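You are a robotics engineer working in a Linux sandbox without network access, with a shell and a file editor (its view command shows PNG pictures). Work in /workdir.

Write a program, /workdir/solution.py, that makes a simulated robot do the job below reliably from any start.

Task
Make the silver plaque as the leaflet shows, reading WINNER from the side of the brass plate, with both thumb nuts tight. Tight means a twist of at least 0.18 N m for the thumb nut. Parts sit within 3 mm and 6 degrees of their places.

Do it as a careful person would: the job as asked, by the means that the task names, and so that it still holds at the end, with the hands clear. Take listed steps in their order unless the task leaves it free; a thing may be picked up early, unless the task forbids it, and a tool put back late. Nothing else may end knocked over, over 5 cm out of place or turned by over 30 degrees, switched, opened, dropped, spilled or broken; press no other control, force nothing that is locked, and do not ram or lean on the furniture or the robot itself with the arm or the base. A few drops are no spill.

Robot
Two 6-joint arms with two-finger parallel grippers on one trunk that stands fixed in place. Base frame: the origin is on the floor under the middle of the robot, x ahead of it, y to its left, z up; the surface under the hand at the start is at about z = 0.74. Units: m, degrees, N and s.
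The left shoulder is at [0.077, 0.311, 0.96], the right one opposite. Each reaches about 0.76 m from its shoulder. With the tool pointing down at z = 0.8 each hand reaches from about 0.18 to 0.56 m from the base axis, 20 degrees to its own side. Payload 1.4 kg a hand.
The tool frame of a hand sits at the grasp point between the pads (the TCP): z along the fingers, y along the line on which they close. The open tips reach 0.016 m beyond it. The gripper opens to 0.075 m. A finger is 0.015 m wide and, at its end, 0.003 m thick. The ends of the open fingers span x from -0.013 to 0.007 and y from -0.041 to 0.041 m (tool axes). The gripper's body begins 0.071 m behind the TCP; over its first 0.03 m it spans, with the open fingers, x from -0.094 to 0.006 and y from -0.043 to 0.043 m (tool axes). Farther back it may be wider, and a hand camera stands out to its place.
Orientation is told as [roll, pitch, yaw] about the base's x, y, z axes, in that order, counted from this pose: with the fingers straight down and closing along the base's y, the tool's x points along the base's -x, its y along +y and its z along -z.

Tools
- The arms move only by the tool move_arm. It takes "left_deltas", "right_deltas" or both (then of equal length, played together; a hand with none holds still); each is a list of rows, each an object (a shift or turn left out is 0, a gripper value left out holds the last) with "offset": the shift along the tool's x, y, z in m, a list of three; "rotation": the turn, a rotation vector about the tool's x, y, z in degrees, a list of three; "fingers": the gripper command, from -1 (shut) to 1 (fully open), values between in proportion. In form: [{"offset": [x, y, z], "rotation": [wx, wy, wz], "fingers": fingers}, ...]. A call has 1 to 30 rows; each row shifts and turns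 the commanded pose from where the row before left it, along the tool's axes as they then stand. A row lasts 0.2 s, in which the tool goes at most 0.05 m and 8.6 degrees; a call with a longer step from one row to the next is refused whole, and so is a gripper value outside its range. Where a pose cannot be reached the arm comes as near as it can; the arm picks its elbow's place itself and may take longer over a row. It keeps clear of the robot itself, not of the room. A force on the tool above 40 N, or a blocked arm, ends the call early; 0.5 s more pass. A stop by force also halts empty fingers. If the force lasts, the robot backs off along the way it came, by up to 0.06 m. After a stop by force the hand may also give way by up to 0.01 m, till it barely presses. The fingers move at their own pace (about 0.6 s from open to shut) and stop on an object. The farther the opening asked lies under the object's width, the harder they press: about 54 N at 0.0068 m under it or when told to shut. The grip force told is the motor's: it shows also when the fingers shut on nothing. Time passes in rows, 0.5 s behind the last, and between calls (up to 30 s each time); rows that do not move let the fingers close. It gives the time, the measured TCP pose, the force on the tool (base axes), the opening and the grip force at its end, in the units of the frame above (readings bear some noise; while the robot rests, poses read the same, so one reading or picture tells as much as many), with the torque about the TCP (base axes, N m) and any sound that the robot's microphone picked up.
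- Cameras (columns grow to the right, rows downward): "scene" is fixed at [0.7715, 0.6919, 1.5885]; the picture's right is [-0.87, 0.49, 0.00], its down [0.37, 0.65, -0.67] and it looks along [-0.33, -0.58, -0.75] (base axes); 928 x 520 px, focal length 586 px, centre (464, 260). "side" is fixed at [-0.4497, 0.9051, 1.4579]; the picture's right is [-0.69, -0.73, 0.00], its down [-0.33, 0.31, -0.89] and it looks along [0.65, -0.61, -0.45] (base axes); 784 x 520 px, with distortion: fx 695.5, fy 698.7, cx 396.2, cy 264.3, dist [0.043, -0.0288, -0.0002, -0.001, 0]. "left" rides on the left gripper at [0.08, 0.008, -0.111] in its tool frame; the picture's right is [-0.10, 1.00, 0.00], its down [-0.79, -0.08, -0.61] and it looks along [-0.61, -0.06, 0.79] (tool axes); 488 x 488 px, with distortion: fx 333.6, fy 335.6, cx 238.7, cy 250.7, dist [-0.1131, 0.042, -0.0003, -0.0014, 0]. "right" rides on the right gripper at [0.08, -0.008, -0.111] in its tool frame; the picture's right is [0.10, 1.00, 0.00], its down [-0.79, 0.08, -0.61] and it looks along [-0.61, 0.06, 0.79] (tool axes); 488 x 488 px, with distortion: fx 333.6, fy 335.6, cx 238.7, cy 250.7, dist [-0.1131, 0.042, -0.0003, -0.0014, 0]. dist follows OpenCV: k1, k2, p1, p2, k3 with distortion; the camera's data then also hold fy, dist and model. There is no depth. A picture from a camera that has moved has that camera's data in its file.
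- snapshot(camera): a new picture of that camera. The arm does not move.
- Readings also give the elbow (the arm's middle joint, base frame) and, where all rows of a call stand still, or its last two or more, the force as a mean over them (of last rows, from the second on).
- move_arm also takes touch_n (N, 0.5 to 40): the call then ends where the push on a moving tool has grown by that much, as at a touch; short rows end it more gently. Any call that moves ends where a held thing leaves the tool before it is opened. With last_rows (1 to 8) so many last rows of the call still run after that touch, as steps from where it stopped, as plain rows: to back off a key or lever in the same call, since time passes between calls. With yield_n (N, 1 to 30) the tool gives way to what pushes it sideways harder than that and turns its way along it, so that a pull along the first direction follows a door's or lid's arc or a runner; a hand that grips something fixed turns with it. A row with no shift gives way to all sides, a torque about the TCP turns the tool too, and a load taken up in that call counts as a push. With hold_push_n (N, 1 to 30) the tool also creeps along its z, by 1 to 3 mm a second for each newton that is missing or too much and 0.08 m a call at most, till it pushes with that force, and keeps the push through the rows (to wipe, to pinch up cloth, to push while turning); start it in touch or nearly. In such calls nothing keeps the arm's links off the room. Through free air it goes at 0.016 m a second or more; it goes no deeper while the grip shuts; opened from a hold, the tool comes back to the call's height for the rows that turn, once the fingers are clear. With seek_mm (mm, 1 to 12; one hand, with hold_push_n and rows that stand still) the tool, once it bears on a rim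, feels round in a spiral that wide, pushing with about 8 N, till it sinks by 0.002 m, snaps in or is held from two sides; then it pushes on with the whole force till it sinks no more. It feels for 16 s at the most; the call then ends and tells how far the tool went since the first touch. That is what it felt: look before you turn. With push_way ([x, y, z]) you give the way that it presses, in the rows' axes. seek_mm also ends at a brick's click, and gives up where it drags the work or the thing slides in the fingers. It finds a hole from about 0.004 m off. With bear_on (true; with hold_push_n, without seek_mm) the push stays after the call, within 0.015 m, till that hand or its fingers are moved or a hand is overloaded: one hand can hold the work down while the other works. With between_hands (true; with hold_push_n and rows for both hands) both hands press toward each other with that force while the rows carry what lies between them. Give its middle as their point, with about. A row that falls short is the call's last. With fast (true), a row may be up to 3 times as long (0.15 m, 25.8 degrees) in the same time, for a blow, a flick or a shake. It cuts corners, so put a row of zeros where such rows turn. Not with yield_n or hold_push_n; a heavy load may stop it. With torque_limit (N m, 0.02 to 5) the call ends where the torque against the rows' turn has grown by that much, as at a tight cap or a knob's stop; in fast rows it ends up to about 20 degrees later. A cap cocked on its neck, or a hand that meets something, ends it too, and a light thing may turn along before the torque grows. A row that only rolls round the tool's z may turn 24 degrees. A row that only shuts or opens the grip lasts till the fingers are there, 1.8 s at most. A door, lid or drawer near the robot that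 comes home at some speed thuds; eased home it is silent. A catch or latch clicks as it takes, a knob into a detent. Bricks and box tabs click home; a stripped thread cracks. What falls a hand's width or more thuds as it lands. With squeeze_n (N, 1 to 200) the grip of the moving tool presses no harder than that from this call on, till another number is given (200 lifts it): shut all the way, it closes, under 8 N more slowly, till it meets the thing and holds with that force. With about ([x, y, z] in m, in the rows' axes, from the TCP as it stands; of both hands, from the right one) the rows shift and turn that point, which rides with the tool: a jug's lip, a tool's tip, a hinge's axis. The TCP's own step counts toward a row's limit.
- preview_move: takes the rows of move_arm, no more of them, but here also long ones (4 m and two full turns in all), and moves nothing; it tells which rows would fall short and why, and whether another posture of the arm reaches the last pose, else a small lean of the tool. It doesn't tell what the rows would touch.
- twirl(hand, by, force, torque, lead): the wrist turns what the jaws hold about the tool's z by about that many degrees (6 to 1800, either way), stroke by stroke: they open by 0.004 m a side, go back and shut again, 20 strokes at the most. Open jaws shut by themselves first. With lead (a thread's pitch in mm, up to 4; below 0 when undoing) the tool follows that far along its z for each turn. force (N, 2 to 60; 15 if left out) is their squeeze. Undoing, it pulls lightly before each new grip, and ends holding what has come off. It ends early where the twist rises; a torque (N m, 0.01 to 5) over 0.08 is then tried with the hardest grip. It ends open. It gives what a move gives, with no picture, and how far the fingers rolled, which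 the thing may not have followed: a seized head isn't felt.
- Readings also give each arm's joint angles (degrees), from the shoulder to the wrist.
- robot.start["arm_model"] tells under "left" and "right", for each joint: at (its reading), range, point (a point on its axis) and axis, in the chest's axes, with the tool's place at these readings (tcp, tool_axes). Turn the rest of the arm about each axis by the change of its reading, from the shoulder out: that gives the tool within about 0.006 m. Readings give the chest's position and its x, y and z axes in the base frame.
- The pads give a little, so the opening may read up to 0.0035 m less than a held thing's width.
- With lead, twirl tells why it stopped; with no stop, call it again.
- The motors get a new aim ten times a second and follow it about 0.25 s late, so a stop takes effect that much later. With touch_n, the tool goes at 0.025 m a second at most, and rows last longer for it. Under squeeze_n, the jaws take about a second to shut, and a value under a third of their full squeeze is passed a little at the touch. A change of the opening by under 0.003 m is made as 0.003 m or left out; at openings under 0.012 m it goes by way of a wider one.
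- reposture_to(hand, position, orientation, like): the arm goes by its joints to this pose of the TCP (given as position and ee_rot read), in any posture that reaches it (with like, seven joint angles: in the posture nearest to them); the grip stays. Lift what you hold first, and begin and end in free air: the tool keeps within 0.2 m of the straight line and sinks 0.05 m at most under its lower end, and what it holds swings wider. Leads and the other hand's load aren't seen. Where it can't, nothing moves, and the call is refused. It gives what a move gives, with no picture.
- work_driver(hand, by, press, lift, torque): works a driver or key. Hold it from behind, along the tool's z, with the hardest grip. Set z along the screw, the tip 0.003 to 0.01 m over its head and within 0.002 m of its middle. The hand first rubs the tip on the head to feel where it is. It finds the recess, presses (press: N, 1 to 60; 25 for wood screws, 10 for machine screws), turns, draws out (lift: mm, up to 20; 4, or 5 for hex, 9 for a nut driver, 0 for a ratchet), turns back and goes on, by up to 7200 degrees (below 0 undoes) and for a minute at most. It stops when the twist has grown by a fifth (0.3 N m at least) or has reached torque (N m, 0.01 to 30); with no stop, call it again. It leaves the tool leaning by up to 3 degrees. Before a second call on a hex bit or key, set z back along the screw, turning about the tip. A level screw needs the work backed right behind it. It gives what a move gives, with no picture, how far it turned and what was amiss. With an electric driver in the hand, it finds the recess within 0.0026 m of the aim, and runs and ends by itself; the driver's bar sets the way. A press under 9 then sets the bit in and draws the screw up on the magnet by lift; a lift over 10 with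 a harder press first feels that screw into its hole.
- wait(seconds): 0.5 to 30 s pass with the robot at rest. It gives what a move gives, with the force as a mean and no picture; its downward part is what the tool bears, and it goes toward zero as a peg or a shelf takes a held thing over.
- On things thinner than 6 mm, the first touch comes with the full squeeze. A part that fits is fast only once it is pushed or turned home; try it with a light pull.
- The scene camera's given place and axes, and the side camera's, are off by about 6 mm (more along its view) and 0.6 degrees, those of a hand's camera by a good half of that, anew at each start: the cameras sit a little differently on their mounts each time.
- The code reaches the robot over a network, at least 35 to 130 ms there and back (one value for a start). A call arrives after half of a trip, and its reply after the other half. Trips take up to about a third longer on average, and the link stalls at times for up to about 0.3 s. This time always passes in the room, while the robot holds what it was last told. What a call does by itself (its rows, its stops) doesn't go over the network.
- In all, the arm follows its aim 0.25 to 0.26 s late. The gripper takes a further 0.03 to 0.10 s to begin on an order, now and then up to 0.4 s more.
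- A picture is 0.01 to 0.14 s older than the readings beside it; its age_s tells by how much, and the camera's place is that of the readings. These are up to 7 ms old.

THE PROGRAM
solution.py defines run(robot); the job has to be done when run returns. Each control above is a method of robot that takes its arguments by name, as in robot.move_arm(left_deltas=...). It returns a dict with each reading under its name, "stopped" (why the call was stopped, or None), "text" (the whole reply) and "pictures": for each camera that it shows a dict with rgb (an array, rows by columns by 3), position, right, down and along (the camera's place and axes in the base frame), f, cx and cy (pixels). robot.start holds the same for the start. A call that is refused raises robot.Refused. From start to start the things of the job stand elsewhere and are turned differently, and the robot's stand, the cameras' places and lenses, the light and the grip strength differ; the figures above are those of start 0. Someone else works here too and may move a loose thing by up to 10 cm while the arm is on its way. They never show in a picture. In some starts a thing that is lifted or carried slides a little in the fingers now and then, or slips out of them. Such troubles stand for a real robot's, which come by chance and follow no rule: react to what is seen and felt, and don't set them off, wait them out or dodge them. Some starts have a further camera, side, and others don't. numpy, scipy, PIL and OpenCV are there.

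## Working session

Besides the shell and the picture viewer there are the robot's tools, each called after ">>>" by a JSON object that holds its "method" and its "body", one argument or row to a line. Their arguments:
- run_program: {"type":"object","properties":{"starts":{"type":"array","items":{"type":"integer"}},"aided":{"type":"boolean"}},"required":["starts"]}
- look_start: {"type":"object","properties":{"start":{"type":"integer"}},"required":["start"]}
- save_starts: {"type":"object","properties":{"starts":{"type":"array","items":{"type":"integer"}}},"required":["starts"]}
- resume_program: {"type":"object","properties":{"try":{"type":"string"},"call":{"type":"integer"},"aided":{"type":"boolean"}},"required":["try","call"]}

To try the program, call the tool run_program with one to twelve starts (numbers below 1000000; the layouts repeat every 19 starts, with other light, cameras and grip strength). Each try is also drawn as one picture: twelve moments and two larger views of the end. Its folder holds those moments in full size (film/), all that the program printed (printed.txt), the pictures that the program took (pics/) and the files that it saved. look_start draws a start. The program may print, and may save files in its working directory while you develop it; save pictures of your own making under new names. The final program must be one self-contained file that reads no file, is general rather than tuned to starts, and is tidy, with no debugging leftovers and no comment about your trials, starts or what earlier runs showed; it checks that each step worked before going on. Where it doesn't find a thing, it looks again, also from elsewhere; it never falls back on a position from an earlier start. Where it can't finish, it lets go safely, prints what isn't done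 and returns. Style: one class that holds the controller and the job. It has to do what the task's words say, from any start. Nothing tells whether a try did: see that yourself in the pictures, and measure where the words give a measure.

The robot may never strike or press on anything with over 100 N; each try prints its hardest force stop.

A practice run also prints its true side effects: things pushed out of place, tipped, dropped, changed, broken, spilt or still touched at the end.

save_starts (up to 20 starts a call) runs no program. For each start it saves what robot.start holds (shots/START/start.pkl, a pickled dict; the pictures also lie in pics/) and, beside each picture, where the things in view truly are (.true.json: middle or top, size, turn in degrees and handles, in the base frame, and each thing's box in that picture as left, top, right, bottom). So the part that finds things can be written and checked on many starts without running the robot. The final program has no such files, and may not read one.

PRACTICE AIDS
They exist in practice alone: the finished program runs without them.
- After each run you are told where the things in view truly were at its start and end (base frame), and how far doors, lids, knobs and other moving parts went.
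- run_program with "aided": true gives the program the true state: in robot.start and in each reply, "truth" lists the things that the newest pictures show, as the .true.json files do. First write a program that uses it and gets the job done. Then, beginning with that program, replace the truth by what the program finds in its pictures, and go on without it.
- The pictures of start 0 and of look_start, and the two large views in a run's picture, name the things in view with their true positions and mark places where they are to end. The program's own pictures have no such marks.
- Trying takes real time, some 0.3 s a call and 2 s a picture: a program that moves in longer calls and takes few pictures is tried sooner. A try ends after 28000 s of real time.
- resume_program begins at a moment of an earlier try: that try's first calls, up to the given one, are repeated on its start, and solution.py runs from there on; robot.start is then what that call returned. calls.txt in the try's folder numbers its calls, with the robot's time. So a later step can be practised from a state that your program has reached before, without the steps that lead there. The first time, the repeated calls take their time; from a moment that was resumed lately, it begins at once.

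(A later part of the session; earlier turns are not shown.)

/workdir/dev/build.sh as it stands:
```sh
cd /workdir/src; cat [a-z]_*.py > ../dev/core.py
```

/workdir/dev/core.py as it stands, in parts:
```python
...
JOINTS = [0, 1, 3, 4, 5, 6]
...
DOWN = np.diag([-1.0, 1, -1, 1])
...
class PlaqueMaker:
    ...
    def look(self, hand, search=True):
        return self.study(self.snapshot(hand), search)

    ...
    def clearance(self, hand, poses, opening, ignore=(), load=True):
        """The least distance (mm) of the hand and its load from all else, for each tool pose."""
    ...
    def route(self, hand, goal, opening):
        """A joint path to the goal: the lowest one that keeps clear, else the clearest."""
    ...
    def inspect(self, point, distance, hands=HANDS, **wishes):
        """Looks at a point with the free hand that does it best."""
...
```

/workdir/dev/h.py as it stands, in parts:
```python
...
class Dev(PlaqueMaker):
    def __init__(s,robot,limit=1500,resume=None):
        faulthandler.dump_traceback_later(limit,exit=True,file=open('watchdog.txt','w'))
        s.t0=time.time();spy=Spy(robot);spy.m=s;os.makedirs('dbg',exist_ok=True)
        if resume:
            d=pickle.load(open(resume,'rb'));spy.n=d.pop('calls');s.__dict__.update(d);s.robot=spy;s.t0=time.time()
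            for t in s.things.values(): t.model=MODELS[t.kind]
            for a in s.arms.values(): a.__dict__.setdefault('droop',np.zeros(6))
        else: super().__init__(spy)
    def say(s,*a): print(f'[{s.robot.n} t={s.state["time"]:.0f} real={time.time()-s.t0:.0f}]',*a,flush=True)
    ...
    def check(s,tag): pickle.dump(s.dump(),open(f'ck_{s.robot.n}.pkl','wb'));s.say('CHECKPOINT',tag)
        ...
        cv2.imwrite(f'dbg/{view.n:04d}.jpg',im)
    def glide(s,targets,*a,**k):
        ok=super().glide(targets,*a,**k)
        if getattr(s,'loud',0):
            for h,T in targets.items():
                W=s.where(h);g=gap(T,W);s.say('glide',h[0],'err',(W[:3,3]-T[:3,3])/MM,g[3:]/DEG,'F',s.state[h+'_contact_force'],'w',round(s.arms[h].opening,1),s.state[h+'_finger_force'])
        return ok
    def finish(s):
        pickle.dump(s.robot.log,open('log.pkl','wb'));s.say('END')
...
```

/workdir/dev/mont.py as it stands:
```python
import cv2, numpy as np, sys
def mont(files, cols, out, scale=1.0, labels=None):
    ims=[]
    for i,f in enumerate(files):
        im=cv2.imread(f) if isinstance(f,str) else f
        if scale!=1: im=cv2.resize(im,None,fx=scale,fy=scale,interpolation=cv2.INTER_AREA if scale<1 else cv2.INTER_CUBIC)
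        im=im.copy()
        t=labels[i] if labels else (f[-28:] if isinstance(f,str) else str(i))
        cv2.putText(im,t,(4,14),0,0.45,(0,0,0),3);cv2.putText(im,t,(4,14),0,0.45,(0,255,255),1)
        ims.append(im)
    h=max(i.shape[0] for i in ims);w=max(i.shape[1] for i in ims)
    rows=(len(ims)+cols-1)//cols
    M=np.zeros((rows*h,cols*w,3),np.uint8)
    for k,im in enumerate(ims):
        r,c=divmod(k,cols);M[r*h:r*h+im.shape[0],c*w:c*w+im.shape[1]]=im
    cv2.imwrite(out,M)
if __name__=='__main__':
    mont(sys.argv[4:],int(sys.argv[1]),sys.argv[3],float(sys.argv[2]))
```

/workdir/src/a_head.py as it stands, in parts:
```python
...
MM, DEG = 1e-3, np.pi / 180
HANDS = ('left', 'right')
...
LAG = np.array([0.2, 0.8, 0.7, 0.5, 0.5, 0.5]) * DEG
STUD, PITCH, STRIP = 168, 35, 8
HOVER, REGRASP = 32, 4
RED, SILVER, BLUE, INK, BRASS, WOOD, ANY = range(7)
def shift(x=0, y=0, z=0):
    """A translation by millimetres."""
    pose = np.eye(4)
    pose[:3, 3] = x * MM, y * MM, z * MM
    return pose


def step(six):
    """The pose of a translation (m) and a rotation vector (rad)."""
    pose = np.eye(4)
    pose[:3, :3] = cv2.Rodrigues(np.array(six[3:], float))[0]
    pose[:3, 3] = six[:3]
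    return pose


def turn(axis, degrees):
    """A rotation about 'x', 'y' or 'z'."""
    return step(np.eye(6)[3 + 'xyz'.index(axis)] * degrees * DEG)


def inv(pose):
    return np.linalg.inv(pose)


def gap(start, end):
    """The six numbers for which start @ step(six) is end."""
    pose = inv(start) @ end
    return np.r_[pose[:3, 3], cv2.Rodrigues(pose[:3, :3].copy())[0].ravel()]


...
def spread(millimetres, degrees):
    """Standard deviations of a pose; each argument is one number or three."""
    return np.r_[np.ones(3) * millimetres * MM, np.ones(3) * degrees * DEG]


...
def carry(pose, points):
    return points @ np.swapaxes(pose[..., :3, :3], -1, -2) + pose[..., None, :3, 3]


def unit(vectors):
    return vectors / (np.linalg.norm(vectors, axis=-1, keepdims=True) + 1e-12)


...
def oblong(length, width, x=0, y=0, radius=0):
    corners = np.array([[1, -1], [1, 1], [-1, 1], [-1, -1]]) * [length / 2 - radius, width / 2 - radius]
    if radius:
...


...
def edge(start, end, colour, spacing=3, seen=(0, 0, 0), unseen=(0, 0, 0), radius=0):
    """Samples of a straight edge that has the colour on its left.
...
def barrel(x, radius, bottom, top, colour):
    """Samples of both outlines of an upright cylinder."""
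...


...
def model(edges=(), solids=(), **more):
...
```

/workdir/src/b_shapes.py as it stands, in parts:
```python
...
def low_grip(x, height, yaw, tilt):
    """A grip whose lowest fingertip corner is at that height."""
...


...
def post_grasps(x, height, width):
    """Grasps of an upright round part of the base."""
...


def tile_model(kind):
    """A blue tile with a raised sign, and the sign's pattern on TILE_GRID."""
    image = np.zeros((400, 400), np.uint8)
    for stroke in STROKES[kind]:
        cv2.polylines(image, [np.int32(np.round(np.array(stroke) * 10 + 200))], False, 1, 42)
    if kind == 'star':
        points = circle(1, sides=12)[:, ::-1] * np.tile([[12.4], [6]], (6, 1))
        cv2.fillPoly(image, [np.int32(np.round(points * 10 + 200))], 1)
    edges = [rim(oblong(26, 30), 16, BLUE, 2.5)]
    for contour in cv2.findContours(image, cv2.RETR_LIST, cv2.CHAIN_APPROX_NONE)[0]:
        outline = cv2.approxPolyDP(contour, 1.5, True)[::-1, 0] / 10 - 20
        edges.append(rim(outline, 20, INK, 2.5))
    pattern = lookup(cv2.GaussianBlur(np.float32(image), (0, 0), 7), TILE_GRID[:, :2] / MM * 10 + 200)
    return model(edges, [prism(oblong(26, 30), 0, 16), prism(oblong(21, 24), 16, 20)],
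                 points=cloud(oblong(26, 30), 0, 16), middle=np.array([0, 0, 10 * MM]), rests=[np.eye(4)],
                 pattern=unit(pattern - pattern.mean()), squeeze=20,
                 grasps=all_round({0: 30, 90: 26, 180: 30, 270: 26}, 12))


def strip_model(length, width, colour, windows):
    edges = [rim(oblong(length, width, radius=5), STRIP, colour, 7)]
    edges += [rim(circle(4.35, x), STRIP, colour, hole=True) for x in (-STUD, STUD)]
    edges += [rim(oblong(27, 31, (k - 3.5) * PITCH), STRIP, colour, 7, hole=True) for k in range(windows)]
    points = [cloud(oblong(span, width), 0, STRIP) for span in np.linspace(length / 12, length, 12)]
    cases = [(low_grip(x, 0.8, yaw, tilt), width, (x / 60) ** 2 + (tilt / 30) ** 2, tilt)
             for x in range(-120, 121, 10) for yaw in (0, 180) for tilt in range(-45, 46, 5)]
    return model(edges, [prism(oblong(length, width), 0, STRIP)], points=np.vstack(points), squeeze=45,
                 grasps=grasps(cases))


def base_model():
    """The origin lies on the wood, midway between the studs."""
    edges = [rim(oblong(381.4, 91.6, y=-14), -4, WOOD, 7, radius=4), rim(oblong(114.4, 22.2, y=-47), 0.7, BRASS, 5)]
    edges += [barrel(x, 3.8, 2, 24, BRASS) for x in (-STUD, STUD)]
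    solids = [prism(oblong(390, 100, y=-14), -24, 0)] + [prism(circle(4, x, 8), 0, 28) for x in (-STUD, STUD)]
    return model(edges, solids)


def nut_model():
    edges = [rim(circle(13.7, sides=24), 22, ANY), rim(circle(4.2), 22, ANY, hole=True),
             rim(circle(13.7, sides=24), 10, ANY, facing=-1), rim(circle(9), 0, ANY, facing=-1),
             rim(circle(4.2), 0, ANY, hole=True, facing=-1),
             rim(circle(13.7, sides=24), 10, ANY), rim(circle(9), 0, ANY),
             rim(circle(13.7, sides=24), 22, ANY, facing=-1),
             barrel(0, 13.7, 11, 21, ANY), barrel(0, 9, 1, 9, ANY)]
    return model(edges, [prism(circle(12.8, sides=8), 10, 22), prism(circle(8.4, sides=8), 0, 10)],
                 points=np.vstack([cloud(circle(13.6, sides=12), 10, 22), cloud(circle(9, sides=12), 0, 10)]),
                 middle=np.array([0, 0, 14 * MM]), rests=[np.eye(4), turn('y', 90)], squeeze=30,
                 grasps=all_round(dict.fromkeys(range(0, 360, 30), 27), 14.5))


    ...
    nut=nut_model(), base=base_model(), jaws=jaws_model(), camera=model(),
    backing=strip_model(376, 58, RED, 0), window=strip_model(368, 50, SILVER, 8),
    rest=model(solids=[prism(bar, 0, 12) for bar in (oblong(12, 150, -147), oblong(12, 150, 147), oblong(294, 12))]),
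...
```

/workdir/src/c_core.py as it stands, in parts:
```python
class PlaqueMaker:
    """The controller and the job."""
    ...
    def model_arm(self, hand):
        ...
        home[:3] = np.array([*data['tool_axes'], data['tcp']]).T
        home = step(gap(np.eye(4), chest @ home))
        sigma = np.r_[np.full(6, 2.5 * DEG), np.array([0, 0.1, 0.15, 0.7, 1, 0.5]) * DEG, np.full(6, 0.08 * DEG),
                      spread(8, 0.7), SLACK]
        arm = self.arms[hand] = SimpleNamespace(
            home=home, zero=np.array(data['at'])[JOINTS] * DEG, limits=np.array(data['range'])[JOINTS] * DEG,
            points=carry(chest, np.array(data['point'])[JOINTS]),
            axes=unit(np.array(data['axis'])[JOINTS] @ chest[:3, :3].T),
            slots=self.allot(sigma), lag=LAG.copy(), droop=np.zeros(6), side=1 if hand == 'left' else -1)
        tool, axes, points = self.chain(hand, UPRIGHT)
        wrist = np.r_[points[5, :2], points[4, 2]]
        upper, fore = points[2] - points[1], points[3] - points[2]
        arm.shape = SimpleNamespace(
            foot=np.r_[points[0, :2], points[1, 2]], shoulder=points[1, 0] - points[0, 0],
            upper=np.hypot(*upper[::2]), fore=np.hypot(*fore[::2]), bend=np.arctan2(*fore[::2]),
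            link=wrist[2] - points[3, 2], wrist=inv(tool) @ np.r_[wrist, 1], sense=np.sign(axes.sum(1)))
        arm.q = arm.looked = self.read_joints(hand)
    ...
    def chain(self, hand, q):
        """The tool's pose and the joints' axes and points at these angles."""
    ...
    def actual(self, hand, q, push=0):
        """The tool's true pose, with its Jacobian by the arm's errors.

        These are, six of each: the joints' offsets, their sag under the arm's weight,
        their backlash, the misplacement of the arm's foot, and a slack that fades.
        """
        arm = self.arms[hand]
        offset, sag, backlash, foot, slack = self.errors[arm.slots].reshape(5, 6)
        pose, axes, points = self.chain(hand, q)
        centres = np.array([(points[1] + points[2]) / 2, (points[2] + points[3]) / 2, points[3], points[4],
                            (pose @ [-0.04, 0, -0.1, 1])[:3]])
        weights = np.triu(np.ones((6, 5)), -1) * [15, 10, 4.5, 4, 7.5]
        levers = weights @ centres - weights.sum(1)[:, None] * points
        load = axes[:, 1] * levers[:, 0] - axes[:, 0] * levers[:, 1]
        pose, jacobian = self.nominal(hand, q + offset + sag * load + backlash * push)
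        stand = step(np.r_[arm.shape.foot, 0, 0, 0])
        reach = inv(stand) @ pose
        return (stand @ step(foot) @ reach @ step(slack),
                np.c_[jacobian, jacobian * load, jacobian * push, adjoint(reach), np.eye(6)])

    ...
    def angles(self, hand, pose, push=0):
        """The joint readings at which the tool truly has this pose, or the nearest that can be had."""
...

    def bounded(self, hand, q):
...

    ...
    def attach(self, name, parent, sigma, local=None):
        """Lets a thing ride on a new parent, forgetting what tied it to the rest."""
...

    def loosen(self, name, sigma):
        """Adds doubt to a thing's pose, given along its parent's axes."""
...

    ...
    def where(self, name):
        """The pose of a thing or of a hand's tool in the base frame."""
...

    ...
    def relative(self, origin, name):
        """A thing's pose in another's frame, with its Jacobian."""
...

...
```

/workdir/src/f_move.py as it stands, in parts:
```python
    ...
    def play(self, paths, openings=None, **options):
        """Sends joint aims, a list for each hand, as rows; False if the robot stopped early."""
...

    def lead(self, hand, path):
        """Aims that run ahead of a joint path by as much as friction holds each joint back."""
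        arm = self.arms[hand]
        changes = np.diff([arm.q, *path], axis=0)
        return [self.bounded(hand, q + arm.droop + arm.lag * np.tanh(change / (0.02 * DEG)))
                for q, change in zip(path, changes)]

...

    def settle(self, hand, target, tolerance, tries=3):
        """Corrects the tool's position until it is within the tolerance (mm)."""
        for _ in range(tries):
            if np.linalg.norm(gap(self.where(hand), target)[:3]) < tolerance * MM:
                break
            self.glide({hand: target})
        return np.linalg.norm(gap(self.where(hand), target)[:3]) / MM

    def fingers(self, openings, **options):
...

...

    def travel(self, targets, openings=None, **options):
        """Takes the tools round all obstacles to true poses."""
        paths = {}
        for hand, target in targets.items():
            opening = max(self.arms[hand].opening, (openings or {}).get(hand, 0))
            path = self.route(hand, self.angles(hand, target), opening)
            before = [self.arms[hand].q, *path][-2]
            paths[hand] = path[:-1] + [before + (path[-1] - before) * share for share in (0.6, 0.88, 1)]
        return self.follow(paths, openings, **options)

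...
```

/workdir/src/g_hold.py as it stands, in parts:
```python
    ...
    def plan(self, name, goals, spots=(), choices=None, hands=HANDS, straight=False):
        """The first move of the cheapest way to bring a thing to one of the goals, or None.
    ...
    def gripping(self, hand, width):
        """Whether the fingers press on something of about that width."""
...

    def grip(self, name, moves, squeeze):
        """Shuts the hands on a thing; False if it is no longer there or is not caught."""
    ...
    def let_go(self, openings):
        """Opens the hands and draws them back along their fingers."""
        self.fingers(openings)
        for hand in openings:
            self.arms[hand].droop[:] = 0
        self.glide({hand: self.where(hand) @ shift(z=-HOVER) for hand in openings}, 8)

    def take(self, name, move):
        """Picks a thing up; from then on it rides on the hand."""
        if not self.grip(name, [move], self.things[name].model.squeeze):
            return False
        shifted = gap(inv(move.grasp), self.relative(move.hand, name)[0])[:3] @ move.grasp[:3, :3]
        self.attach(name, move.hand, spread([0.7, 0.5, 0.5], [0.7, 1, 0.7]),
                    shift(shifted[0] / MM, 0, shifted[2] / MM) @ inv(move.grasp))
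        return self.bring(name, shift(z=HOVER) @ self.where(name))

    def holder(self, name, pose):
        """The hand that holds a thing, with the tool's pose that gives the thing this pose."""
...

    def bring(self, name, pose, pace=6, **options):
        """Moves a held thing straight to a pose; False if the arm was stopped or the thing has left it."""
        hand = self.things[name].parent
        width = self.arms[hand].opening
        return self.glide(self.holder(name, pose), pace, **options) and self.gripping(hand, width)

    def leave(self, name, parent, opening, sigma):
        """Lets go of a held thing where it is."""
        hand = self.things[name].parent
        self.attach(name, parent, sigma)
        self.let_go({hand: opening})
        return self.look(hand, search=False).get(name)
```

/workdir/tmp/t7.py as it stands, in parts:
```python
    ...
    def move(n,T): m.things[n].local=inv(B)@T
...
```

View /workdir/tmp/m.png

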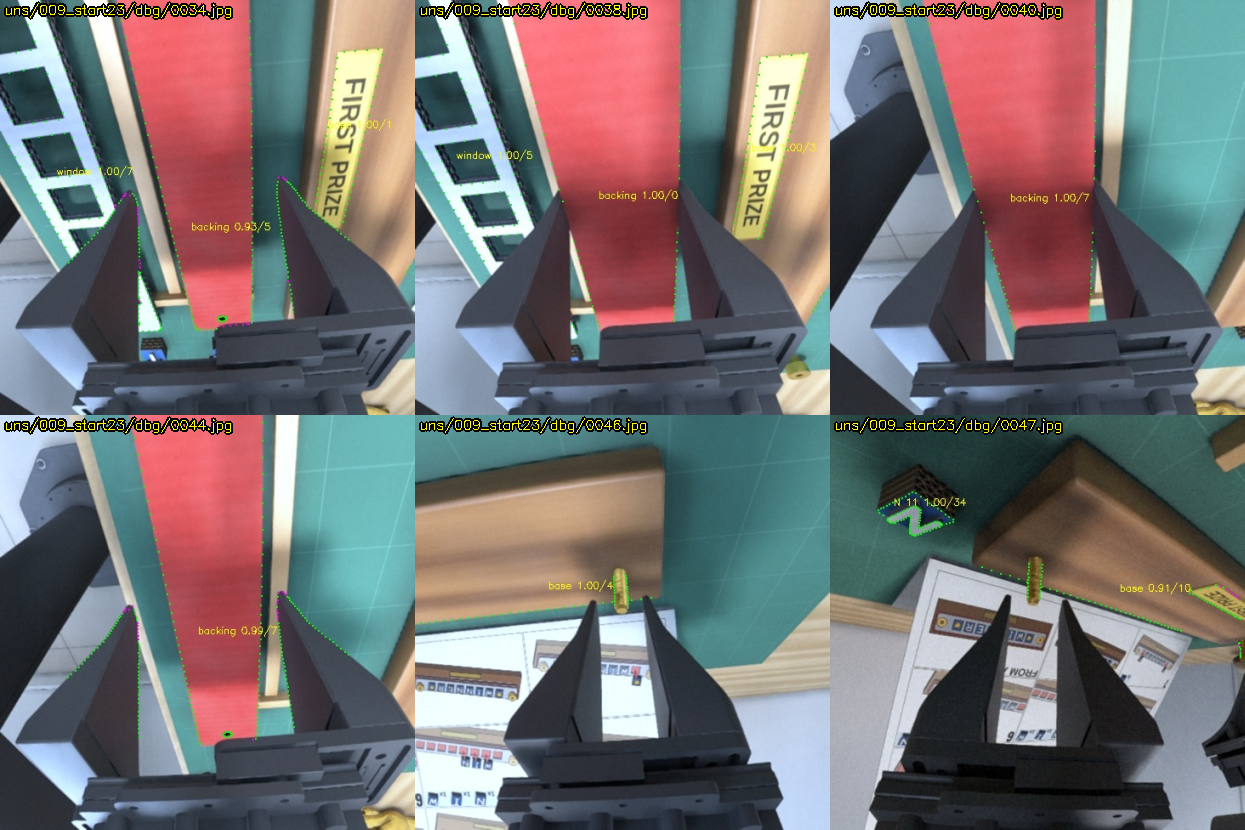

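```bash
cd /workdir; python - <<'EOF'
def sub(p,*pairs):
    s=open(p).read()
    for a,b in pairs:
        assert a in s,(p,a)
        s=s.replace(a,b)
    open(p,'w').write(s)
sub('src/a_head.py',("STUD, PITCH","STIFFNESS = np.array([80, 80, 80, 10, 10, 10])\nSTUD, PITCH"))
sub('src/b_shapes.py',
 ("low_grip(x, 0.8, yaw, tilt)","low_grip(x, 1.7, yaw, tilt)"),
 ("squeeze=20,","squeeze=20, weight=0.1,"),("squeeze=30,","squeeze=30, weight=0.4,"),
 ("squeeze=45,\n                 grasps","squeeze=45,\n                 weight=weight, grasps"),
 ("def strip_model(length, width, colour, windows):","def strip_model(length, width, colour, windows, weight):"),
 ("RED, 0)","RED, 0, 1.0)"),("SILVER, 8)","SILVER, 8, 0.5)"),
 ("    edges += [barrel(x, 3.8, 2, 24, BRASS)","""    foot = np.c_[oblong(381.4, 91.6, y=-14), np.full(4, -20)]
    edges += [edge(b, a, WOOD, 7, np.cross(unit(b - a), (0, 0, 1)), (0, 0, -1), 4)
              for a, b in zip(foot, np.roll(foot, -1, 0))]
    edges += [barrel(x, 3.8, 2, 24, BRASS)"""))
sub('src/c_core.py',("droop=np.zeros(6), side=","weight=0, centre=np.zeros(3), side="),
 ("(pose @ [-0.04, 0, -0.1, 1])[:3]])\n        weights = np.triu(np.ones((6, 5)), -1) * [15, 10, 4.5, 4, 7.5]",
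  "*carry(pose, np.array([(-0.04, 0, -0.1), arm.centre]))])\n        weights = np.triu(np.ones((6, 6)), -1) * [15, 10, 4.5, 4, 7.5, arm.weight]"))
s=open('src/f_move.py').read()
a=s.index('    def lead(');b=s.index('    def settle(')
s=s[:a]+'''    def give(self, hand, q, press=0):
        """How far the joints yield to the load, or to pressing down with so many newtons."""
        arm = self.arms[hand]
        pose, axes, points = self.chain(hand, q)
        return np.cross(axes, carry(pose, arm.centre) - points)[:, 2] * (arm.weight - press) / STIFFNESS

    def lead(self, hand, path, press):
        """Aims that run ahead of a joint path by as much as load and friction hold each joint back."""
        arm = self.arms[hand]
        changes = np.diff([arm.q, *path], axis=0)
        return [self.bounded(hand, q + self.give(hand, q, press) + arm.lag * np.tanh(change / (0.02 * DEG)))
                for q, change in zip(path, changes)]

    def follow(self, paths, openings=None, press=0):
        """Goes along joint paths; an empty hand learns from its arrival how much the joints lag."""
        starts = {hand: self.arms[hand].q for hand in paths}
        done = self.play({hand: self.lead(hand, path, press) for hand, path in paths.items()}, openings)
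        for hand, path in paths.items():
            arm = self.arms[hand]
            recent = path[-1] - [starts[hand], *path][max(0, len(path) - 3)]
            lag = (arm.aim - arm.q) * np.sign(recent)
            telling = (np.abs(recent) > 0.6 * DEG) & (lag > 0) & (lag < 2.5 * LAG)
            if done and not arm.weight and not press:
                arm.lag = np.where(telling, arm.lag + 0.15 * (lag - arm.lag), arm.lag)
        return done

    def sweep(self, ways, **options):
        """Takes the tools through lists of true poses, one pose a row."""
        paths = {}
        for hand, poses in ways.items():
            arm = self.arms[hand]
            push = np.tanh((self.angles(hand, poses[-1], arm.push) - arm.q) / (0.1 * DEG))
            paths[hand] = [self.angles(hand, pose, push) for pose in poses]
        return self.follow(paths, **options)

    def glide(self, targets, pace=6, **options):
        """Moves the tools straight to true poses, by pace millimetres a row at most."""
        gaps = {hand: gap(self.where(hand), target) for hand, target in targets.items()}
        count = 2 + int(max(np.linalg.norm(six * [1, 1, 1, 0.12, 0.12, 0.12]) for six in gaps.values()) / (pace * MM))
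        return self.sweep({hand: [self.where(hand) @ step(six * k / count) for k in range(1, count + 1)]
                           for hand, six in gaps.items()}, **options)

'''+s[b:]
s=s.replace("def travel(self, targets, openings=None, **options):","def travel(self, targets, openings=None):").replace("return self.follow(paths, openings, **options)","return self.follow(paths, openings)")
open('src/f_move.py','w').write(s)
sub('src/g_hold.py',
('''        """Opens the hands and draws them back along their fingers."""
        self.fingers(openings)
        for hand in openings:
            self.arms[hand].droop[:] = 0
''','''        """Takes the strain off the hands, opens them and draws them back along their fingers."""
        for hand in openings:
            self.arms[hand].weight, self.arms[hand].centre = 0, np.zeros(3)
        self.play({hand: [self.arms[hand].q] for hand in openings})
        self.fingers(openings, squeeze_n=200)
'''),
('''        return self.bring(name, shift(z=HOVER)''','''        arm, thing = self.arms[move.hand], self.things[name]
        arm.weight, arm.centre, arm.width = thing.model.weight, thing.local[:3, 3].copy(), move.width
        return self.bring(name, shift(z=HOVER)'''),
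('''        hand = self.things[name].parent
        width = self.arms[hand].opening
        return self.glide(self.holder(name, pose), pace, **options) and self.gripping(hand, width)
''','''        hand = self.things[name].parent
        return self.glide(self.holder(name, pose), pace, **options) and self.gripping(hand, self.arms[hand].width)

    def guide(self, name, poses, **options):
        """Takes a held thing through poses, one a row; False if the arm was stopped or the thing has left it."""
        thing = self.things[name]
        return self.sweep({thing.parent: [pose @ inv(thing.local) for pose in poses]}, **options) \\
            and self.gripping(thing.parent, self.arms[thing.parent].width)
'''))
sub('dev/h.py',("a.__dict__.setdefault('droop',np.zeros(6))","a.__dict__.setdefault('weight',0);a.__dict__.setdefault('centre',np.zeros(3))"),
("""    def glide(s,targets,*a,**k):
        ok=super().glide(targets,*a,**k)""","""    def sweep(s,ways,*a,**k):
        ok=super().sweep(ways,*a,**k);targets={h:w[-1] for h,w in ways.items()}"""),
("'F',s.state[h+'_contact_force'],'w',round(s.arms[h].opening,1),s.state[h+'_finger_force'])","'F',s.state[h+'_contact_force'],'w',round(s.arms[h].opening,1),s.state[h+'_finger_force'],'wt %.1f'%s.arms[h].weight)"))
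EOF
cat > src/h_job.py <<'EOF'
    # -------------------------------------------------------------- the base

    def bear(self, holds, pose):
        """Moves the base with both hands, raising the weight they allow for until it is truly there."""
        for _ in range(5):
            if not self.glide({hand: pose @ hold for hand, hold in holds.items()}) \
                    or not all(self.gripping(hand, self.arms[hand].width) for hand in HANDS):
                return False
            sags = {hand: ((pose @ hold)[2, 3] - self.where(hand)[2, 3]) / MM for hand, hold in holds.items()}
            if max(map(abs, sags.values())) < 3:
                return True
            for hand, sag in sags.items():
                self.arms[hand].weight = np.clip(self.arms[hand].weight + 0.17 * sag, 1, 9)
        return False

    def carry_base(self, goal, height, width):
        """One try at carrying the base, held at that height by its studs or nuts, to a pose on the bench."""
        bench = self.where('bench')
        moves = [self.plan('base', [bench @ goal], (), post_grasps(-self.arms[hand].side * STUD, height, width), [hand])
                 for hand in HANDS]
        if None in moves or not self.grip('base', moves, 50):
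            return False
        holds = {hand: self.relative('base', hand)[0] for hand in HANDS}
        for arm in self.arms.values():
            arm.weight, arm.width = 4, width
        bench, start = self.where('bench'), self.things['base'].local
        way = [shift(*start[:2, 3] / MM, 50) @ turn('z', gap(np.eye(4), start)[5] / DEG),
               shift(*goal[:2, 3] / MM, 50) @ turn('z', gap(np.eye(4), goal)[5] / DEG)]
        way.insert(1, way[0] @ step(gap(*way) / 2))
        carried = all(self.bear(holds, bench @ pose) for pose in way)
        if carried:
            self.bear(holds, bench @ shift(z=4) @ goal)
        here = inv(bench) @ self.where('left') @ inv(holds['left'])
        self.glide({hand: shift(z=-2 + (goal[2, 3] - here[2, 3]) / MM) @ self.where(hand) for hand in HANDS}, 2)
        ends = [inv(bench) @ self.where(hand) @ inv(holds[hand]) for hand in HANDS]
        self.attach('base', 'bench', spread([3, 3, 1], [1, 0.2, 1]),
                    shift(*(ends[0][:2, 3] + ends[1][:2, 3]) / 2 / MM, goal[2, 3] / MM))
        self.let_go({move.hand: move.release for move in moves})
        return all([self.look(hand, search=False).get('base') for hand in HANDS]) and carried

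    # ------------------------------------------------------------ the strips

    def over_studs(self, end, first, second, x=0, y=0, swing=0):
        """A strip's pose with the hole at that end at the first height and the other at the second."""
        slope = end * (first - second) / (2 * STUD) / DEG
        return self.where('base') @ shift(end * STUD + x, y, first) @ turn('z', swing / (2 * STUD) / DEG) \
            @ turn('y', -slope) @ shift(-end * STUD)

    def holes(self, name):
        """Where a strip's holes are from the feet of their studs (mm), left and right."""
        ends = np.array([(-STUD, 0, 0), (STUD, 0, 0)])
        return carry(self.relative('base', name)[0], ends * MM) / MM - ends

EOF
sh dev/build.sh
cat > solution.py <<'EOF'
import sys; sys.path.insert(0,'/workdir/dev')
from h import *
def run(robot):
    m=Dev(robot,500,resume='/workdir/runs/008_start23/ck_31.pkl');m.loud=1
    try:
        mv=m.plan('backing',[m.where('window')@shift(0,-4,8)])
        assert m.take('backing',mv)
        m.look(mv.hand,False);print('in hand',gap(inv(mv.grasp),m.things['backing'].local)/spread(1,1))
        goal=lambda z:m.where('window')@shift(0,-4,8+z)
        m.bring('backing',goal(15));m.bring('backing',goal(1))
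        print(m.leave('backing','bench',mv.release,spread([2,2,.3],[.3,.1,1])),gap(goal(0),m.where('backing'))/spread(1,1))
        m.loud=1
        print(m.carry_base(shift(0,60,36),3,8),gap(shift(0,60,36),m.things['base'].local)/spread(1,1))
        m.check('base moved')
    except Exception: traceback.print_exc(file=sys.stdout)
    m.finish()
EOF
```

```text
(no output)
```

>>> {"method": "resume_program", "body": {
  "try": "008_start23",
  "call": 31
}}

```text
start 23: the program ran to its end; ended at 125 s after 40 calls; force stops 0; side effects: none; picture: runs/010_start23/film.png
truly, at the start (base frame, m): backing strip middle [0.458, 0.165, 0.765], turned -90.0 degrees; window strip middle [0.37, 0.165, 0.765], turned -90.0 degrees; star tile middle [0.455, -0.092, 0.759], turned 180.0 degrees; letter w tile middle [0.37, 0.415, 0.759], turned 0.0 degrees; letter i tile middle [0.335, -0.164, 0.759], turned 31.0 degrees; letter n tile middle [0.322, 0.381, 0.759], turned -5.0 degrees; letter n tile middle [0.599, -0.071, 0.759], turned -115.0 degrees; letter e tile middle [0.464, 0.478, 0.759], turned 50.0 degrees; letter r tile middle [0.586, 0.503, 0.759], turned -61.0 degrees; star tile middle [0.445, -0.143, 0.759], turned -8.0 degrees; thumb nut middle [0.397, 0.54, 0.752], turned 44.0 degrees; thumb nut middle [0.656, -0.147, 0.76], turned 140.0 degrees; strip rest middle [0.415, 0.165, 0.755], turned -90.0 degrees; letter l tile middle [0.44, 0.415, 0.759], turned -90.0 degrees; plaque base middle [0.572, 0.165, 0.775], turned -90.0 degrees; plaque project board middle [0.59, 0.165, 0.744], turned -90.0 degrees
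truly, at the end (base frame, m): backing strip middle [0.367, 0.166, 0.773], turned -90.0 degrees; window strip middle [0.37, 0.165, 0.765], turned -90.0 degrees; star tile middle [0.455, -0.092, 0.759], turned 180.0 degrees; letter w tile middle [0.37, 0.415, 0.759], turned 0.0 degrees; letter i tile middle [0.335, -0.164, 0.759], turned 31.0 degrees; letter n tile middle [0.322, 0.381, 0.759], turned -5.0 degrees; letter n tile middle [0.599, -0.071, 0.759], turned -115.0 degrees; letter e tile middle [0.464, 0.478, 0.759], turned 50.0 degrees; letter r tile middle [0.586, 0.503, 0.759], turned -61.0 degrees; star tile middle [0.445, -0.143, 0.759], turned -8.0 degrees; thumb nut middle [0.397, 0.54, 0.752], turned 44.0 degrees; thumb nut middle [0.656, -0.147, 0.76], turned 140.0 degrees; letter l tile middle [0.44, 0.415, 0.759], turned -90.0 degrees; letter t tile middle [0.37, -0.085, 0.759], turned -180.0 degrees; plaque base middle [0.461, 0.167, 0.785], turned -90.0 degrees; strip rest middle [0.415, 0.165, 0.755], turned -90.0 degrees
29] glide l err [-1.   1.9  0.9] [-0.3  0.2 -0.2] F [0.5, 0.7, -0.4] w 25.5 0.1 wt 0.0
[54 t=103 real=29] glide l err [2.3 0.2 0.8] [ 0.  -0.8 -0. ] F [6.1, 0.8, -0.3] w 25.5 0.0 wt 0.0
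[55 t=104 real=30] glide r err [1.7 0.5 2.4] [-0.1 -0.3  0.1] F [0.0, 0.0, 1.3] w 25.2 0.0 wt 0.0
[56 t=105 real=31] glide r err [ 0.5 -0.8 -0.1] [ 0.2  0.  -0.1] F [-4.9, -2.6, 1.1] w 25.2 0.1 wt 0.0
[58 t=109 real=35] glide l err [ 0.   2.  -4.1] [-0.3  0.5 -0.1] F [-4.4, -0.3, -4.6] w 7.0 49.2 wt 4.0
[58 t=109 real=35] glide r err [ 0.8  2.6 -2.3] [-0.5 -0.3  0.2] F [1.5, 0.9, -4.2] w 7.2 47.0 wt 4.0
[59 t=110 real=36] glide l err [1.  1.9 0.7] [-0.2 -0.3 -0.1] F [9.4, 0.0, -4.1] w 7.0 48.8 wt 4.7
[59 t=110 real=36] glide r err [2.4 2.5 2. ] [-0.2 -0.8 -0.1] F [3.9, 2.0, -3.4] w 7.2 47.3 wt 4.4
[60 t=112 real=40] glide l err [2.2 1.7 0.7] [-0.6 -0.6  0.2] F [4.5, 0.3, -3.9] w 7.0 48.9 wt 4.7
[60 t=112 real=40] glide r err [5.6 2.5 4.1] [-0.1 -1.4  0.3] F [5.9, 1.9, -4.1] w 7.0 47.1 wt 4.4
[61 t=114 real=41] glide l err [ 0.4  2.8 -0.1] [-0.5 -0.1  0. ] F [-0.5, -1.1, -4.8] w 7.0 48.8 wt 4.6
[61 t=114 real=41] glide r err [4.  1.9 2.7] [-0.2 -1.2  0.3] F [4.0, 1.6, -2.9] w 7.0 47.1 wt 3.7
[62 t=116 real=45] glide l err [1.7 4.1 0.9] [-0.5 -0.2  0.2] F [3.7, -0.1, -3.9] w 7.0 48.5 wt 4.6
[62 t=116 real=45] glide r err [5.7 3.6 2.8] [-0.3 -1.3  0.3] F [2.4, 1.2, -3.2] w 7.0 46.9 wt 3.7
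[63 t=118 real=47] glide l err [2.3 2.  4. ] [-0.4 -0.8  0.1] F [0.9, 2.1, -2.7] w 7.0 48.8 wt 4.6
[63 t=118 real=47] glide r err [5.8 2.6 6.5] [ 0.1 -1.6  0. ] F [0.7, -0.3, -1.2] w 7.0 47.3 wt 3.7
[64 t=119 real=48] glide l err [-1.3  1.8  1.6] [-0.4  0.3  0.2] F [-1.4, 0.6, -3.0] w 7.0 48.4 wt 3.9
[64 t=119 real=48] glide r err [2.4 1.8 3.6] [-0.3 -0.8  0.3] F [0.0, -0.3, -1.2] w 7.0 47.1 wt 2.6
[65 t=120 real=49] glide l err [-2.2  1.3 -0.9] [-0.4  0.6  0.1] F [0.3, 1.5, -3.4] w 7.0 48.3 wt 3.6
[65 t=120 real=49] glide r err [1.2 1.2 1.1] [-0.3 -0.4  0.3] F [-0.1, -0.6, -1.7] w 7.0 47.4 wt 2.0
[66 t=121 real=52] glide l err [0.2 0.4 2.5] [-0.3  0.   0.2] F [0.1, -0.5, -0.7] w 7.0 48.8 wt 3.6
[66 t=121 real=52] glide r err [ 1.3 -0.4  2.8] [-0.2 -0.2  0.3] F [0.7, 0.4, 1.5] w 7.0 47.5 wt 2.0
[69 t=125 real=56] glide l err [ 0.4 -1.6 -1.5] [ 0.4  0.2 -0. ] F [1.9, -0.6, -0.4] w 25.2 0.1 wt 0.0
[69 t=125 real=56] glide r err [-0.9 -1.  -2.8] [0.  0.3 0.1] F [2.2, 1.4, -1.7] w 25.2 0.1 wt 0.0
True [-2.3 -0.4 -0.7 -0.4  0.4  1.2]
[71 t=125 real=58] CHECKPOINT base moved
[71 t=125 real=58] END
```

```bash
cd /workdir; cat > tmp/t9.py <<'EOF'
import sys; sys.path.insert(0,'/workdir/dev')
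from off import *
m=PlaqueMaker(SimpleNamespace(start=pickle.load(open('/workdir/shots/4/start.pkl','rb'))))
E=[];T=[]
for run in('009_start23','010_start23'):
  for l in pickle.load(open(f'/workdir/runs/{run}/log.pkl','rb')):
    if l['kind']!='move_arm': continue
    for h in HANDS:
        if h+'_deltas' not in l['kw']: continue
        q=np.array(l['r'][h+'_joint angles'])[JOINTS]*DEG
        P,ax,pt=m.chain(h,q)
        tau=np.cross(ax,P[:3,3]-pt)@l['r'][h+'_contact_force']+ax@l['r'][h+'_torque']
        E.append(l['aim'][h]-q);T.append(-tau)
E=np.array(E);T=np.array(T)
for k in range(6):
    c=np.polyfit(E[:,k],T[:,k],1);print(k,c,np.std(T[:,k]-np.polyval(c,E[:,k])))
EOF
timeout 60 python tmp/t9.py; ls runs/010_start23/film | tail -3; python dev/mont.py 2 1 tmp/m.png runs/010_start23/dbg/007{0,1}.jpg
```

```text
0 [44.17 -0.01] 0.25449912504088873
1 [28.45 -0.13] 0.6156894425250239
2 [48.42 -0.12] 0.8607432031086579
3 [-1.44  0.  ] 0.7179870755019179
4 [ 0.99 -0.  ] 0.11866588987140744
5 [6.24 0.01] 0.06503893008038941
09_116s.png
10_123s.png
11_125s.png
```

View /workdir/tmp/m.png

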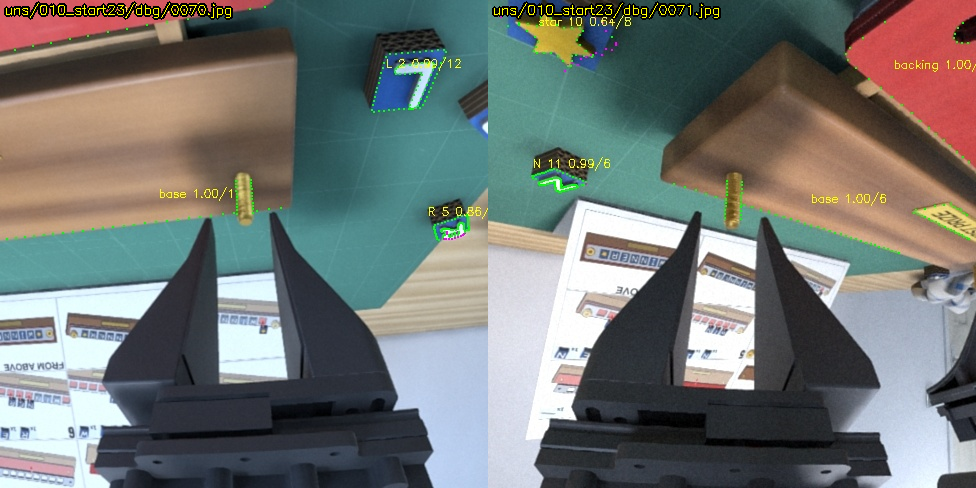

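```bash
cd /workdir; sed -i 's/edges += \[edge(b, a, WOOD, 7,/edges += [edge(a, b, WOOD, 7,/' src/b_shapes.py; sed -i 's/STIFFNESS = .*/STIFFNESS = np.array([80, 80, 80, 13, 13, 13])/' src/a_head.py
cat >> src/h_job.py <<'EOF'
    def watch(self, name, hands):
        """Looks at a held thing, which may have slid in the fingers; False if no camera finds it."""
        self.loosen(name, spread(0.3, 0.15))
        return any([self.look(hand, search=False).get(name) for hand in hands])

    def thread(self, name, level):
        """Lowers a held strip over one stud and then the other, while the free hand watches."""
        hand = self.things[name].parent
        other, end = HANDS[hand == 'left'], self.arms[hand].side
        order = slice(None, None, -end)
        base = self.where('base')
        self.inspect((base @ shift(end * STUD, 0, 25))[:3, 3], 0.15, [other],
                     facing=base[:3, :3] @ unit(np.array([0.55 * end, -0.2, 0.8])))
        here = self.relative('base', name)[0]
        if not (self.bring(name, shift(z=40 - here[2, 3] / MM) @ self.where(name))
                and self.bring(name, self.over_studs(end, 38, 44), 10)):
            return False
        for attempt in range(6):
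            if not self.watch(name, HANDS):
                return False
            self.say('holes', self.holes(name)[order].ravel())
            first, second = self.holes(name)[order, 2]
            angles, reach = np.linspace(0, 4 * np.pi, 15), 1.2 + 0.4 * attempt
            if first > 24:
                way = [self.over_studs(end, 33, 40)] * 2 + [
                    self.over_studs(end, height, 6 + (height + 30) / 2, reach * np.cos(angle), reach * np.sin(angle))
                    for angle, height in zip(angles, np.linspace(29, 20, 15))] + [self.over_studs(end, 18, 31)]
            elif second > 24:
                way = [self.over_studs(end, 19, 33)] * 2 + [
                    self.over_studs(end, 18, height, swing=1.5 * reach * np.sin(angle))
                    for angle, height in zip(angles, np.linspace(29, 18, 15))] + [self.over_studs(end, 16, 16)]
            else:
                return self.bring(name, self.where('base') @ shift(z=level + 0.5), 4)
            if not self.guide(name, way):
                return False
        return False

EOF
sh dev/build.sh
cat > solution.py <<'EOF'
import sys; sys.path.insert(0,'/workdir/dev')
from h import *
def run(robot):
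    m=Dev(robot,500,resume='/workdir/runs/010_start23/ck_71.pkl');m.loud=0
    try:
        m.things['base'].local=shift(z=-1.3)@m.things['base'].local
        for name,level in(('backing',0),('window',8)):
            mv=m.plan(name,[m.where('base')@shift(z=level)])
            assert m.take(name,mv)
            m.loud=name=='backing'
            assert m.thread(name,level)
            m.loud=0
            print(m.leave(name,'base',mv.release,spread([1,1,3],[2,.5,.3])),m.holes(name).ravel())
            m.check(name)
    except Exception: traceback.print_exc(file=sys.stdout)
    m.finish()
EOF
```

```text
(no output)
```

>>> {"method": "resume_program", "body": {
  "try": "010_start23",
  "call": 71
}}

```text
start 23: the program ran to its end; ended at 137 s after 3 calls; force stops 0; side effects: none; picture: runs/011_start23/film.png
truly, at the start (base frame, m): backing strip middle [0.458, 0.165, 0.765], turned -90.0 degrees; window strip middle [0.37, 0.165, 0.765], turned -90.0 degrees; star tile middle [0.455, -0.092, 0.759], turned 180.0 degrees; letter w tile middle [0.37, 0.415, 0.759], turned 0.0 degrees; letter i tile middle [0.335, -0.164, 0.759], turned 31.0 degrees; letter n tile middle [0.322, 0.381, 0.759], turned -5.0 degrees; letter n tile middle [0.599, -0.071, 0.759], turned -115.0 degrees; letter e tile middle [0.464, 0.478, 0.759], turned 50.0 degrees; letter r tile middle [0.586, 0.503, 0.759], turned -61.0 degrees; star tile middle [0.445, -0.143, 0.759], turned -8.0 degrees; thumb nut middle [0.397, 0.54, 0.752], turned 44.0 degrees; thumb nut middle [0.656, -0.147, 0.76], turned 140.0 degrees; strip rest middle [0.415, 0.165, 0.755], turned -90.0 degrees; letter l tile middle [0.44, 0.415, 0.759], turned -90.0 degrees; plaque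 base middle [0.572, 0.165, 0.775], turned -90.0 degrees; plaque project board middle [0.59, 0.165, 0.744], turned -90.0 degrees
truly, at the end (base frame, m): backing strip middle [0.321, 0.153, 0.773], turned -73.0 degrees; window strip middle [0.324, 0.152, 0.765], turned -73.0 degrees; star tile middle [0.455, -0.092, 0.759], turned 180.0 degrees; letter w tile middle [0.37, 0.415, 0.759], turned 0.0 degrees; letter i tile middle [0.335, -0.164, 0.759], turned 31.0 degrees; letter n tile middle [0.322, 0.381, 0.759], turned -5.0 degrees; letter n tile middle [0.599, -0.071, 0.759], turned -115.0 degrees; letter e tile middle [0.464, 0.478, 0.759], turned 50.0 degrees; letter r tile middle [0.586, 0.503, 0.759], turned -61.0 degrees; star tile middle [0.445, -0.143, 0.759], turned -8.0 degrees; thumb nut middle [0.397, 0.54, 0.752], turned 44.0 degrees; thumb nut middle [0.656, -0.147, 0.76], turned 140.0 degrees; strip rest middle [0.367, 0.165, 0.755], turned -73.0 degrees; plaque base middle [0.508, 0.172, 0.775], turned -69.0 degrees; plaque project board middle [0.59, 0.165, 0.744], turned -90.0 degrees; letter l tile middle [0.44, 0.415, 0.759], turned -90.0 degrees
Traceback (most recent call last):
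  File "solution.py", line 9, in run
    assert m.take(name,mv)
           ~~~~~~^^^^^^^^^
AssertionError
[74 t=137 real=8] END
```

View /workdir/runs/011_start23/film.png

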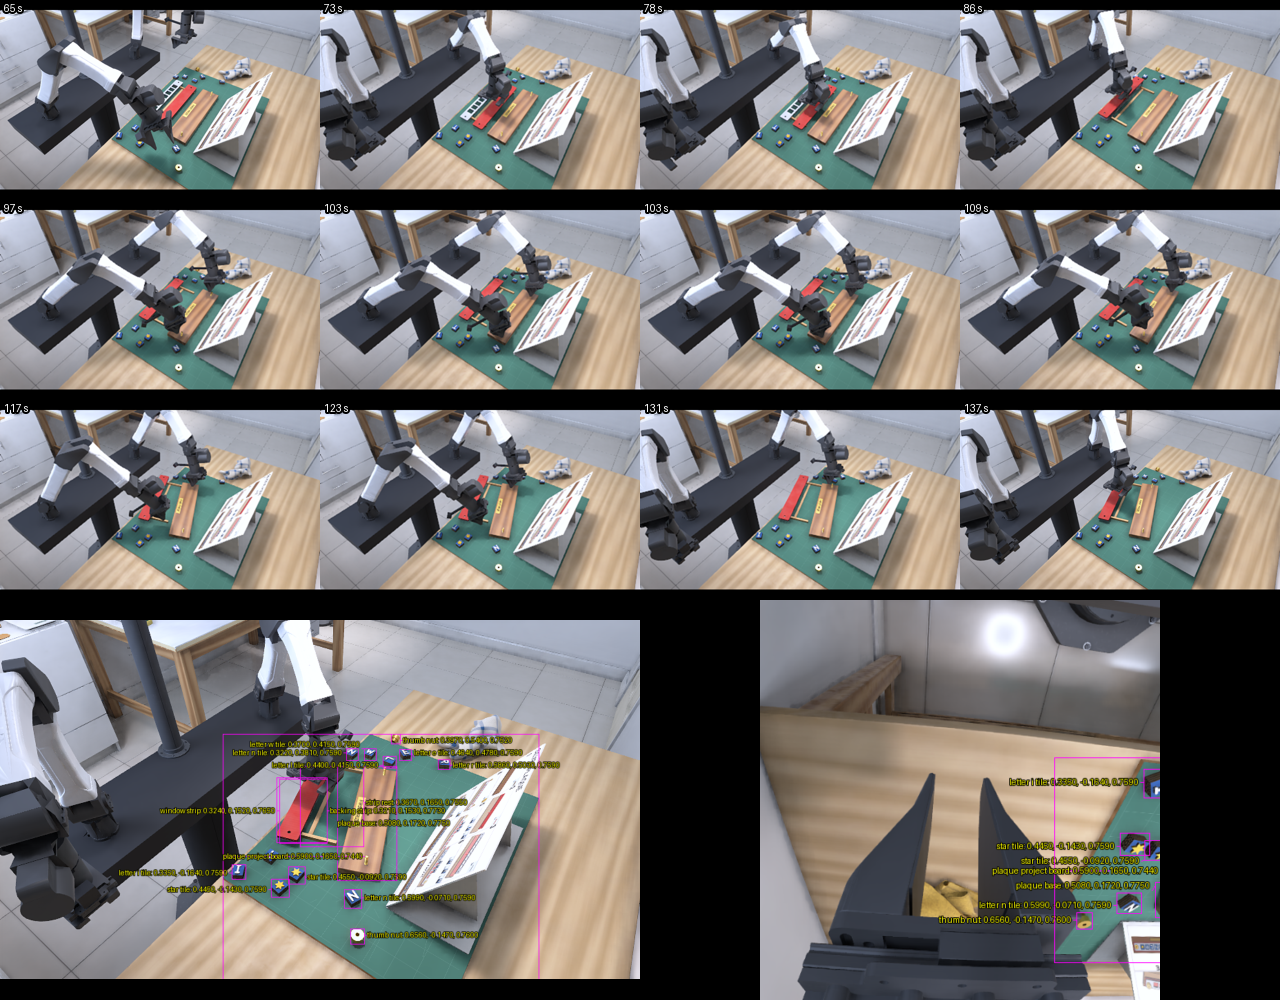

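```bash
cd /workdir; cat > tmp/t10.py <<'EOF'
import sys; sys.path.insert(0,'/workdir/dev')
from h import *
class R: start=None;Refused=Exception
import os; os.chdir('/workdir/tmp')
m=Dev(R(),100,resume='/workdir/runs/010_start23/ck_71.pkl')
mv=m.plan('backing',[m.where('base')])
for hand,T in (('right',shift(270,-450,950)@DOWN),('left',m.where('backing')@mv.grasp@shift(z=-HOVER))):
    p=m.route(hand,m.angles(hand,T),25);P=[m.actual(hand,q)[0] for q in (m.arms[hand].q,*p)]
    print(hand);print(np.c_[np.array(P)[:,:3,3]/MM,m.clearance(hand,P,25),np.array([m.arms[hand].q,*p])/DEG].round(0))
    m.arms[hand].q=p[-1];m.arms[hand].tool=None
for l in pickle.load(open('/workdir/runs/011_start23/log.pkl','rb')): print(l['kind'],{k:len(v) for k,v in l['kw'].items()},l['r'].get('left_position'),l['r'].get('right_position'))
EOF
timeout 60 python tmp/t10.py
```

```text
right
[[ 452.  -16.  828.   14.   36.   32.  107.    2.   92.    9.]
 [ 461.  -46.  832.   23.   32.   31.  107.    6.   92.    7.]
 [ 468.  -75.  836.   38.   29.   29.  107.    9.   92.    5.]
 [ 472. -104.  841.   55.   26.   28.  107.   12.   92.    4.]
 [ 474. -134.  846.   60.   22.   27.  107.   16.   92.    2.]
 [ 473. -162.  851.   65.   19.   25.  107.   19.   92.    0.]
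 [ 471. -191.  857.   70.   16.   24.  107.   23.   91.   -2.]
 [ 466. -218.  862.   76.   12.   23.  107.   26.   91.   -4.]
 [ 459. -245.  868.   82.    9.   21.  107.   29.   91.   -5.]
 [ 451. -270.  874.   95.    6.   20.  107.   33.   91.   -7.]
 [ 441. -295.  880.  100.    2.   19.  107.   36.   91.   -9.]
 [ 429. -318.  886.  100.   -1.   18.  107.   40.   91.  -11.]
 [ 415. -339.  893.  100.   -5.   16.  106.   43.   91.  -12.]
 [ 400. -359.  900.  100.   -8.   15.  106.   46.   90.  -14.]
 [ 384. -378.  906.  100.  -11.   14.  106.   50.   90.  -16.]
 [ 367. -394.  913.  100.  -15.   12.  106.   53.   90.  -18.]
 [ 349. -409.  920.  100.  -18.   11.  106.   57.   90.  -20.]
 [ 330. -422.  928.  100.  -21.   10.  106.   60.   90.  -21.]
 [ 310. -433.  935.  100.  -25.    8.  106.   63.   90.  -23.]
 [ 290. -443.  942.  100.  -28.    7.  106.   67.   90.  -25.]
 [ 270. -450.  950.  100.  -31.    6.  106.   70.   90.  -27.]]
left
[[450. 336. 834.   8.  -4.  26. 108.  24.  90.  -7.]
 [449. 335. 852.  23.  -4.  23. 108.  26.  90.  -7.]
 [442. 316. 851.  22.  -1.  23. 108.  29.  89. -12.]
 [435. 298. 851.  26.   2.  23. 108.  31.  89. -18.]
 [427. 280. 850.  44.   5.  23. 108.  34.  89. -24.]
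 [419. 263. 850.  48.   8.  23. 108.  36.  88. -30.]
 [410. 246. 851.  48.  12.  23. 107.  38.  88. -36.]
 [401. 230. 851.  48.  15.  23. 107.  41.  88. -42.]
 [392. 214. 852.  49.  18.  23. 107.  43.  87. -48.]
 [382. 199. 853.  50.  21.  23. 107.  46.  87. -53.]
 [372. 184. 854.  51.  24.  22. 107.  48.  87. -59.]
 [361. 170. 855.  54.  27.  22. 107.  51.  86. -65.]
 [363. 169. 838.  36.  27.  25. 107.  49.  86. -65.]
 [363. 169. 820.  26.  27.  28. 107.  47.  86. -65.]]
move_arm {'right_deltas': 22} [0.4373, 0.3376, 0.8075] [0.2599, -0.4453, 0.9492]
move_arm {'left_deltas': 27} [0.3499, 0.1769, 0.8053] [0.2599, -0.4455, 0.9494]
snapshot {'camera': 4} None None
```

```bash
cd /workdir; ls runs/010_start23/film runs/011_start23/film | tr '\n' ' '; sed -n '55,60p' runs/010_start23/calls.txt | cut -c1-200; sed -n '55,60p' runs/011_start23/calls.txt | cut -c1-200; python - <<'EOF'
import sys,glob,cv2; sys.path.insert(0,'dev')
from mont import mont
a=sorted(glob.glob('runs/010_start23/film/*'))[7:10];b=sorted(glob.glob('runs/011_start23/film/*'))[6:9]
mont([cv2.imread(f)[120:420,300:720] for f in a+b],3,'tmp/m.png',1,[f[-24:] for f in a+b])
EOF
```

```text
runs/010_start23/film: 00_65s.png 01_73s.png 02_78s.png 03_78s.png 04_86s.png 05_97s.png 06_103s.png 07_109s.png 08_116s.png 09_116s.png 10_123s.png 11_125s.png  runs/011_start23/film: 00_65s.png 01_73s.png 02_78s.png 03_86s.png 04_97s.png 05_103s.png 06_103s.png 07_109s.png 08_117s.png 09_123s.png 10_131s.png 11_137s.png 55 104.0 s move_arm
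56 105.2 s move_arm
57 106.6 s move_arm
58 108.6 s move_arm
59 109.6 s move_arm
60 112.4 s move_arm
55 104.0 s move_arm
56 105.2 s move_arm
57 106.6 s move_arm
58 108.8 s move_arm
59 109.8 s move_arm
60 112.6 s move_arm
```

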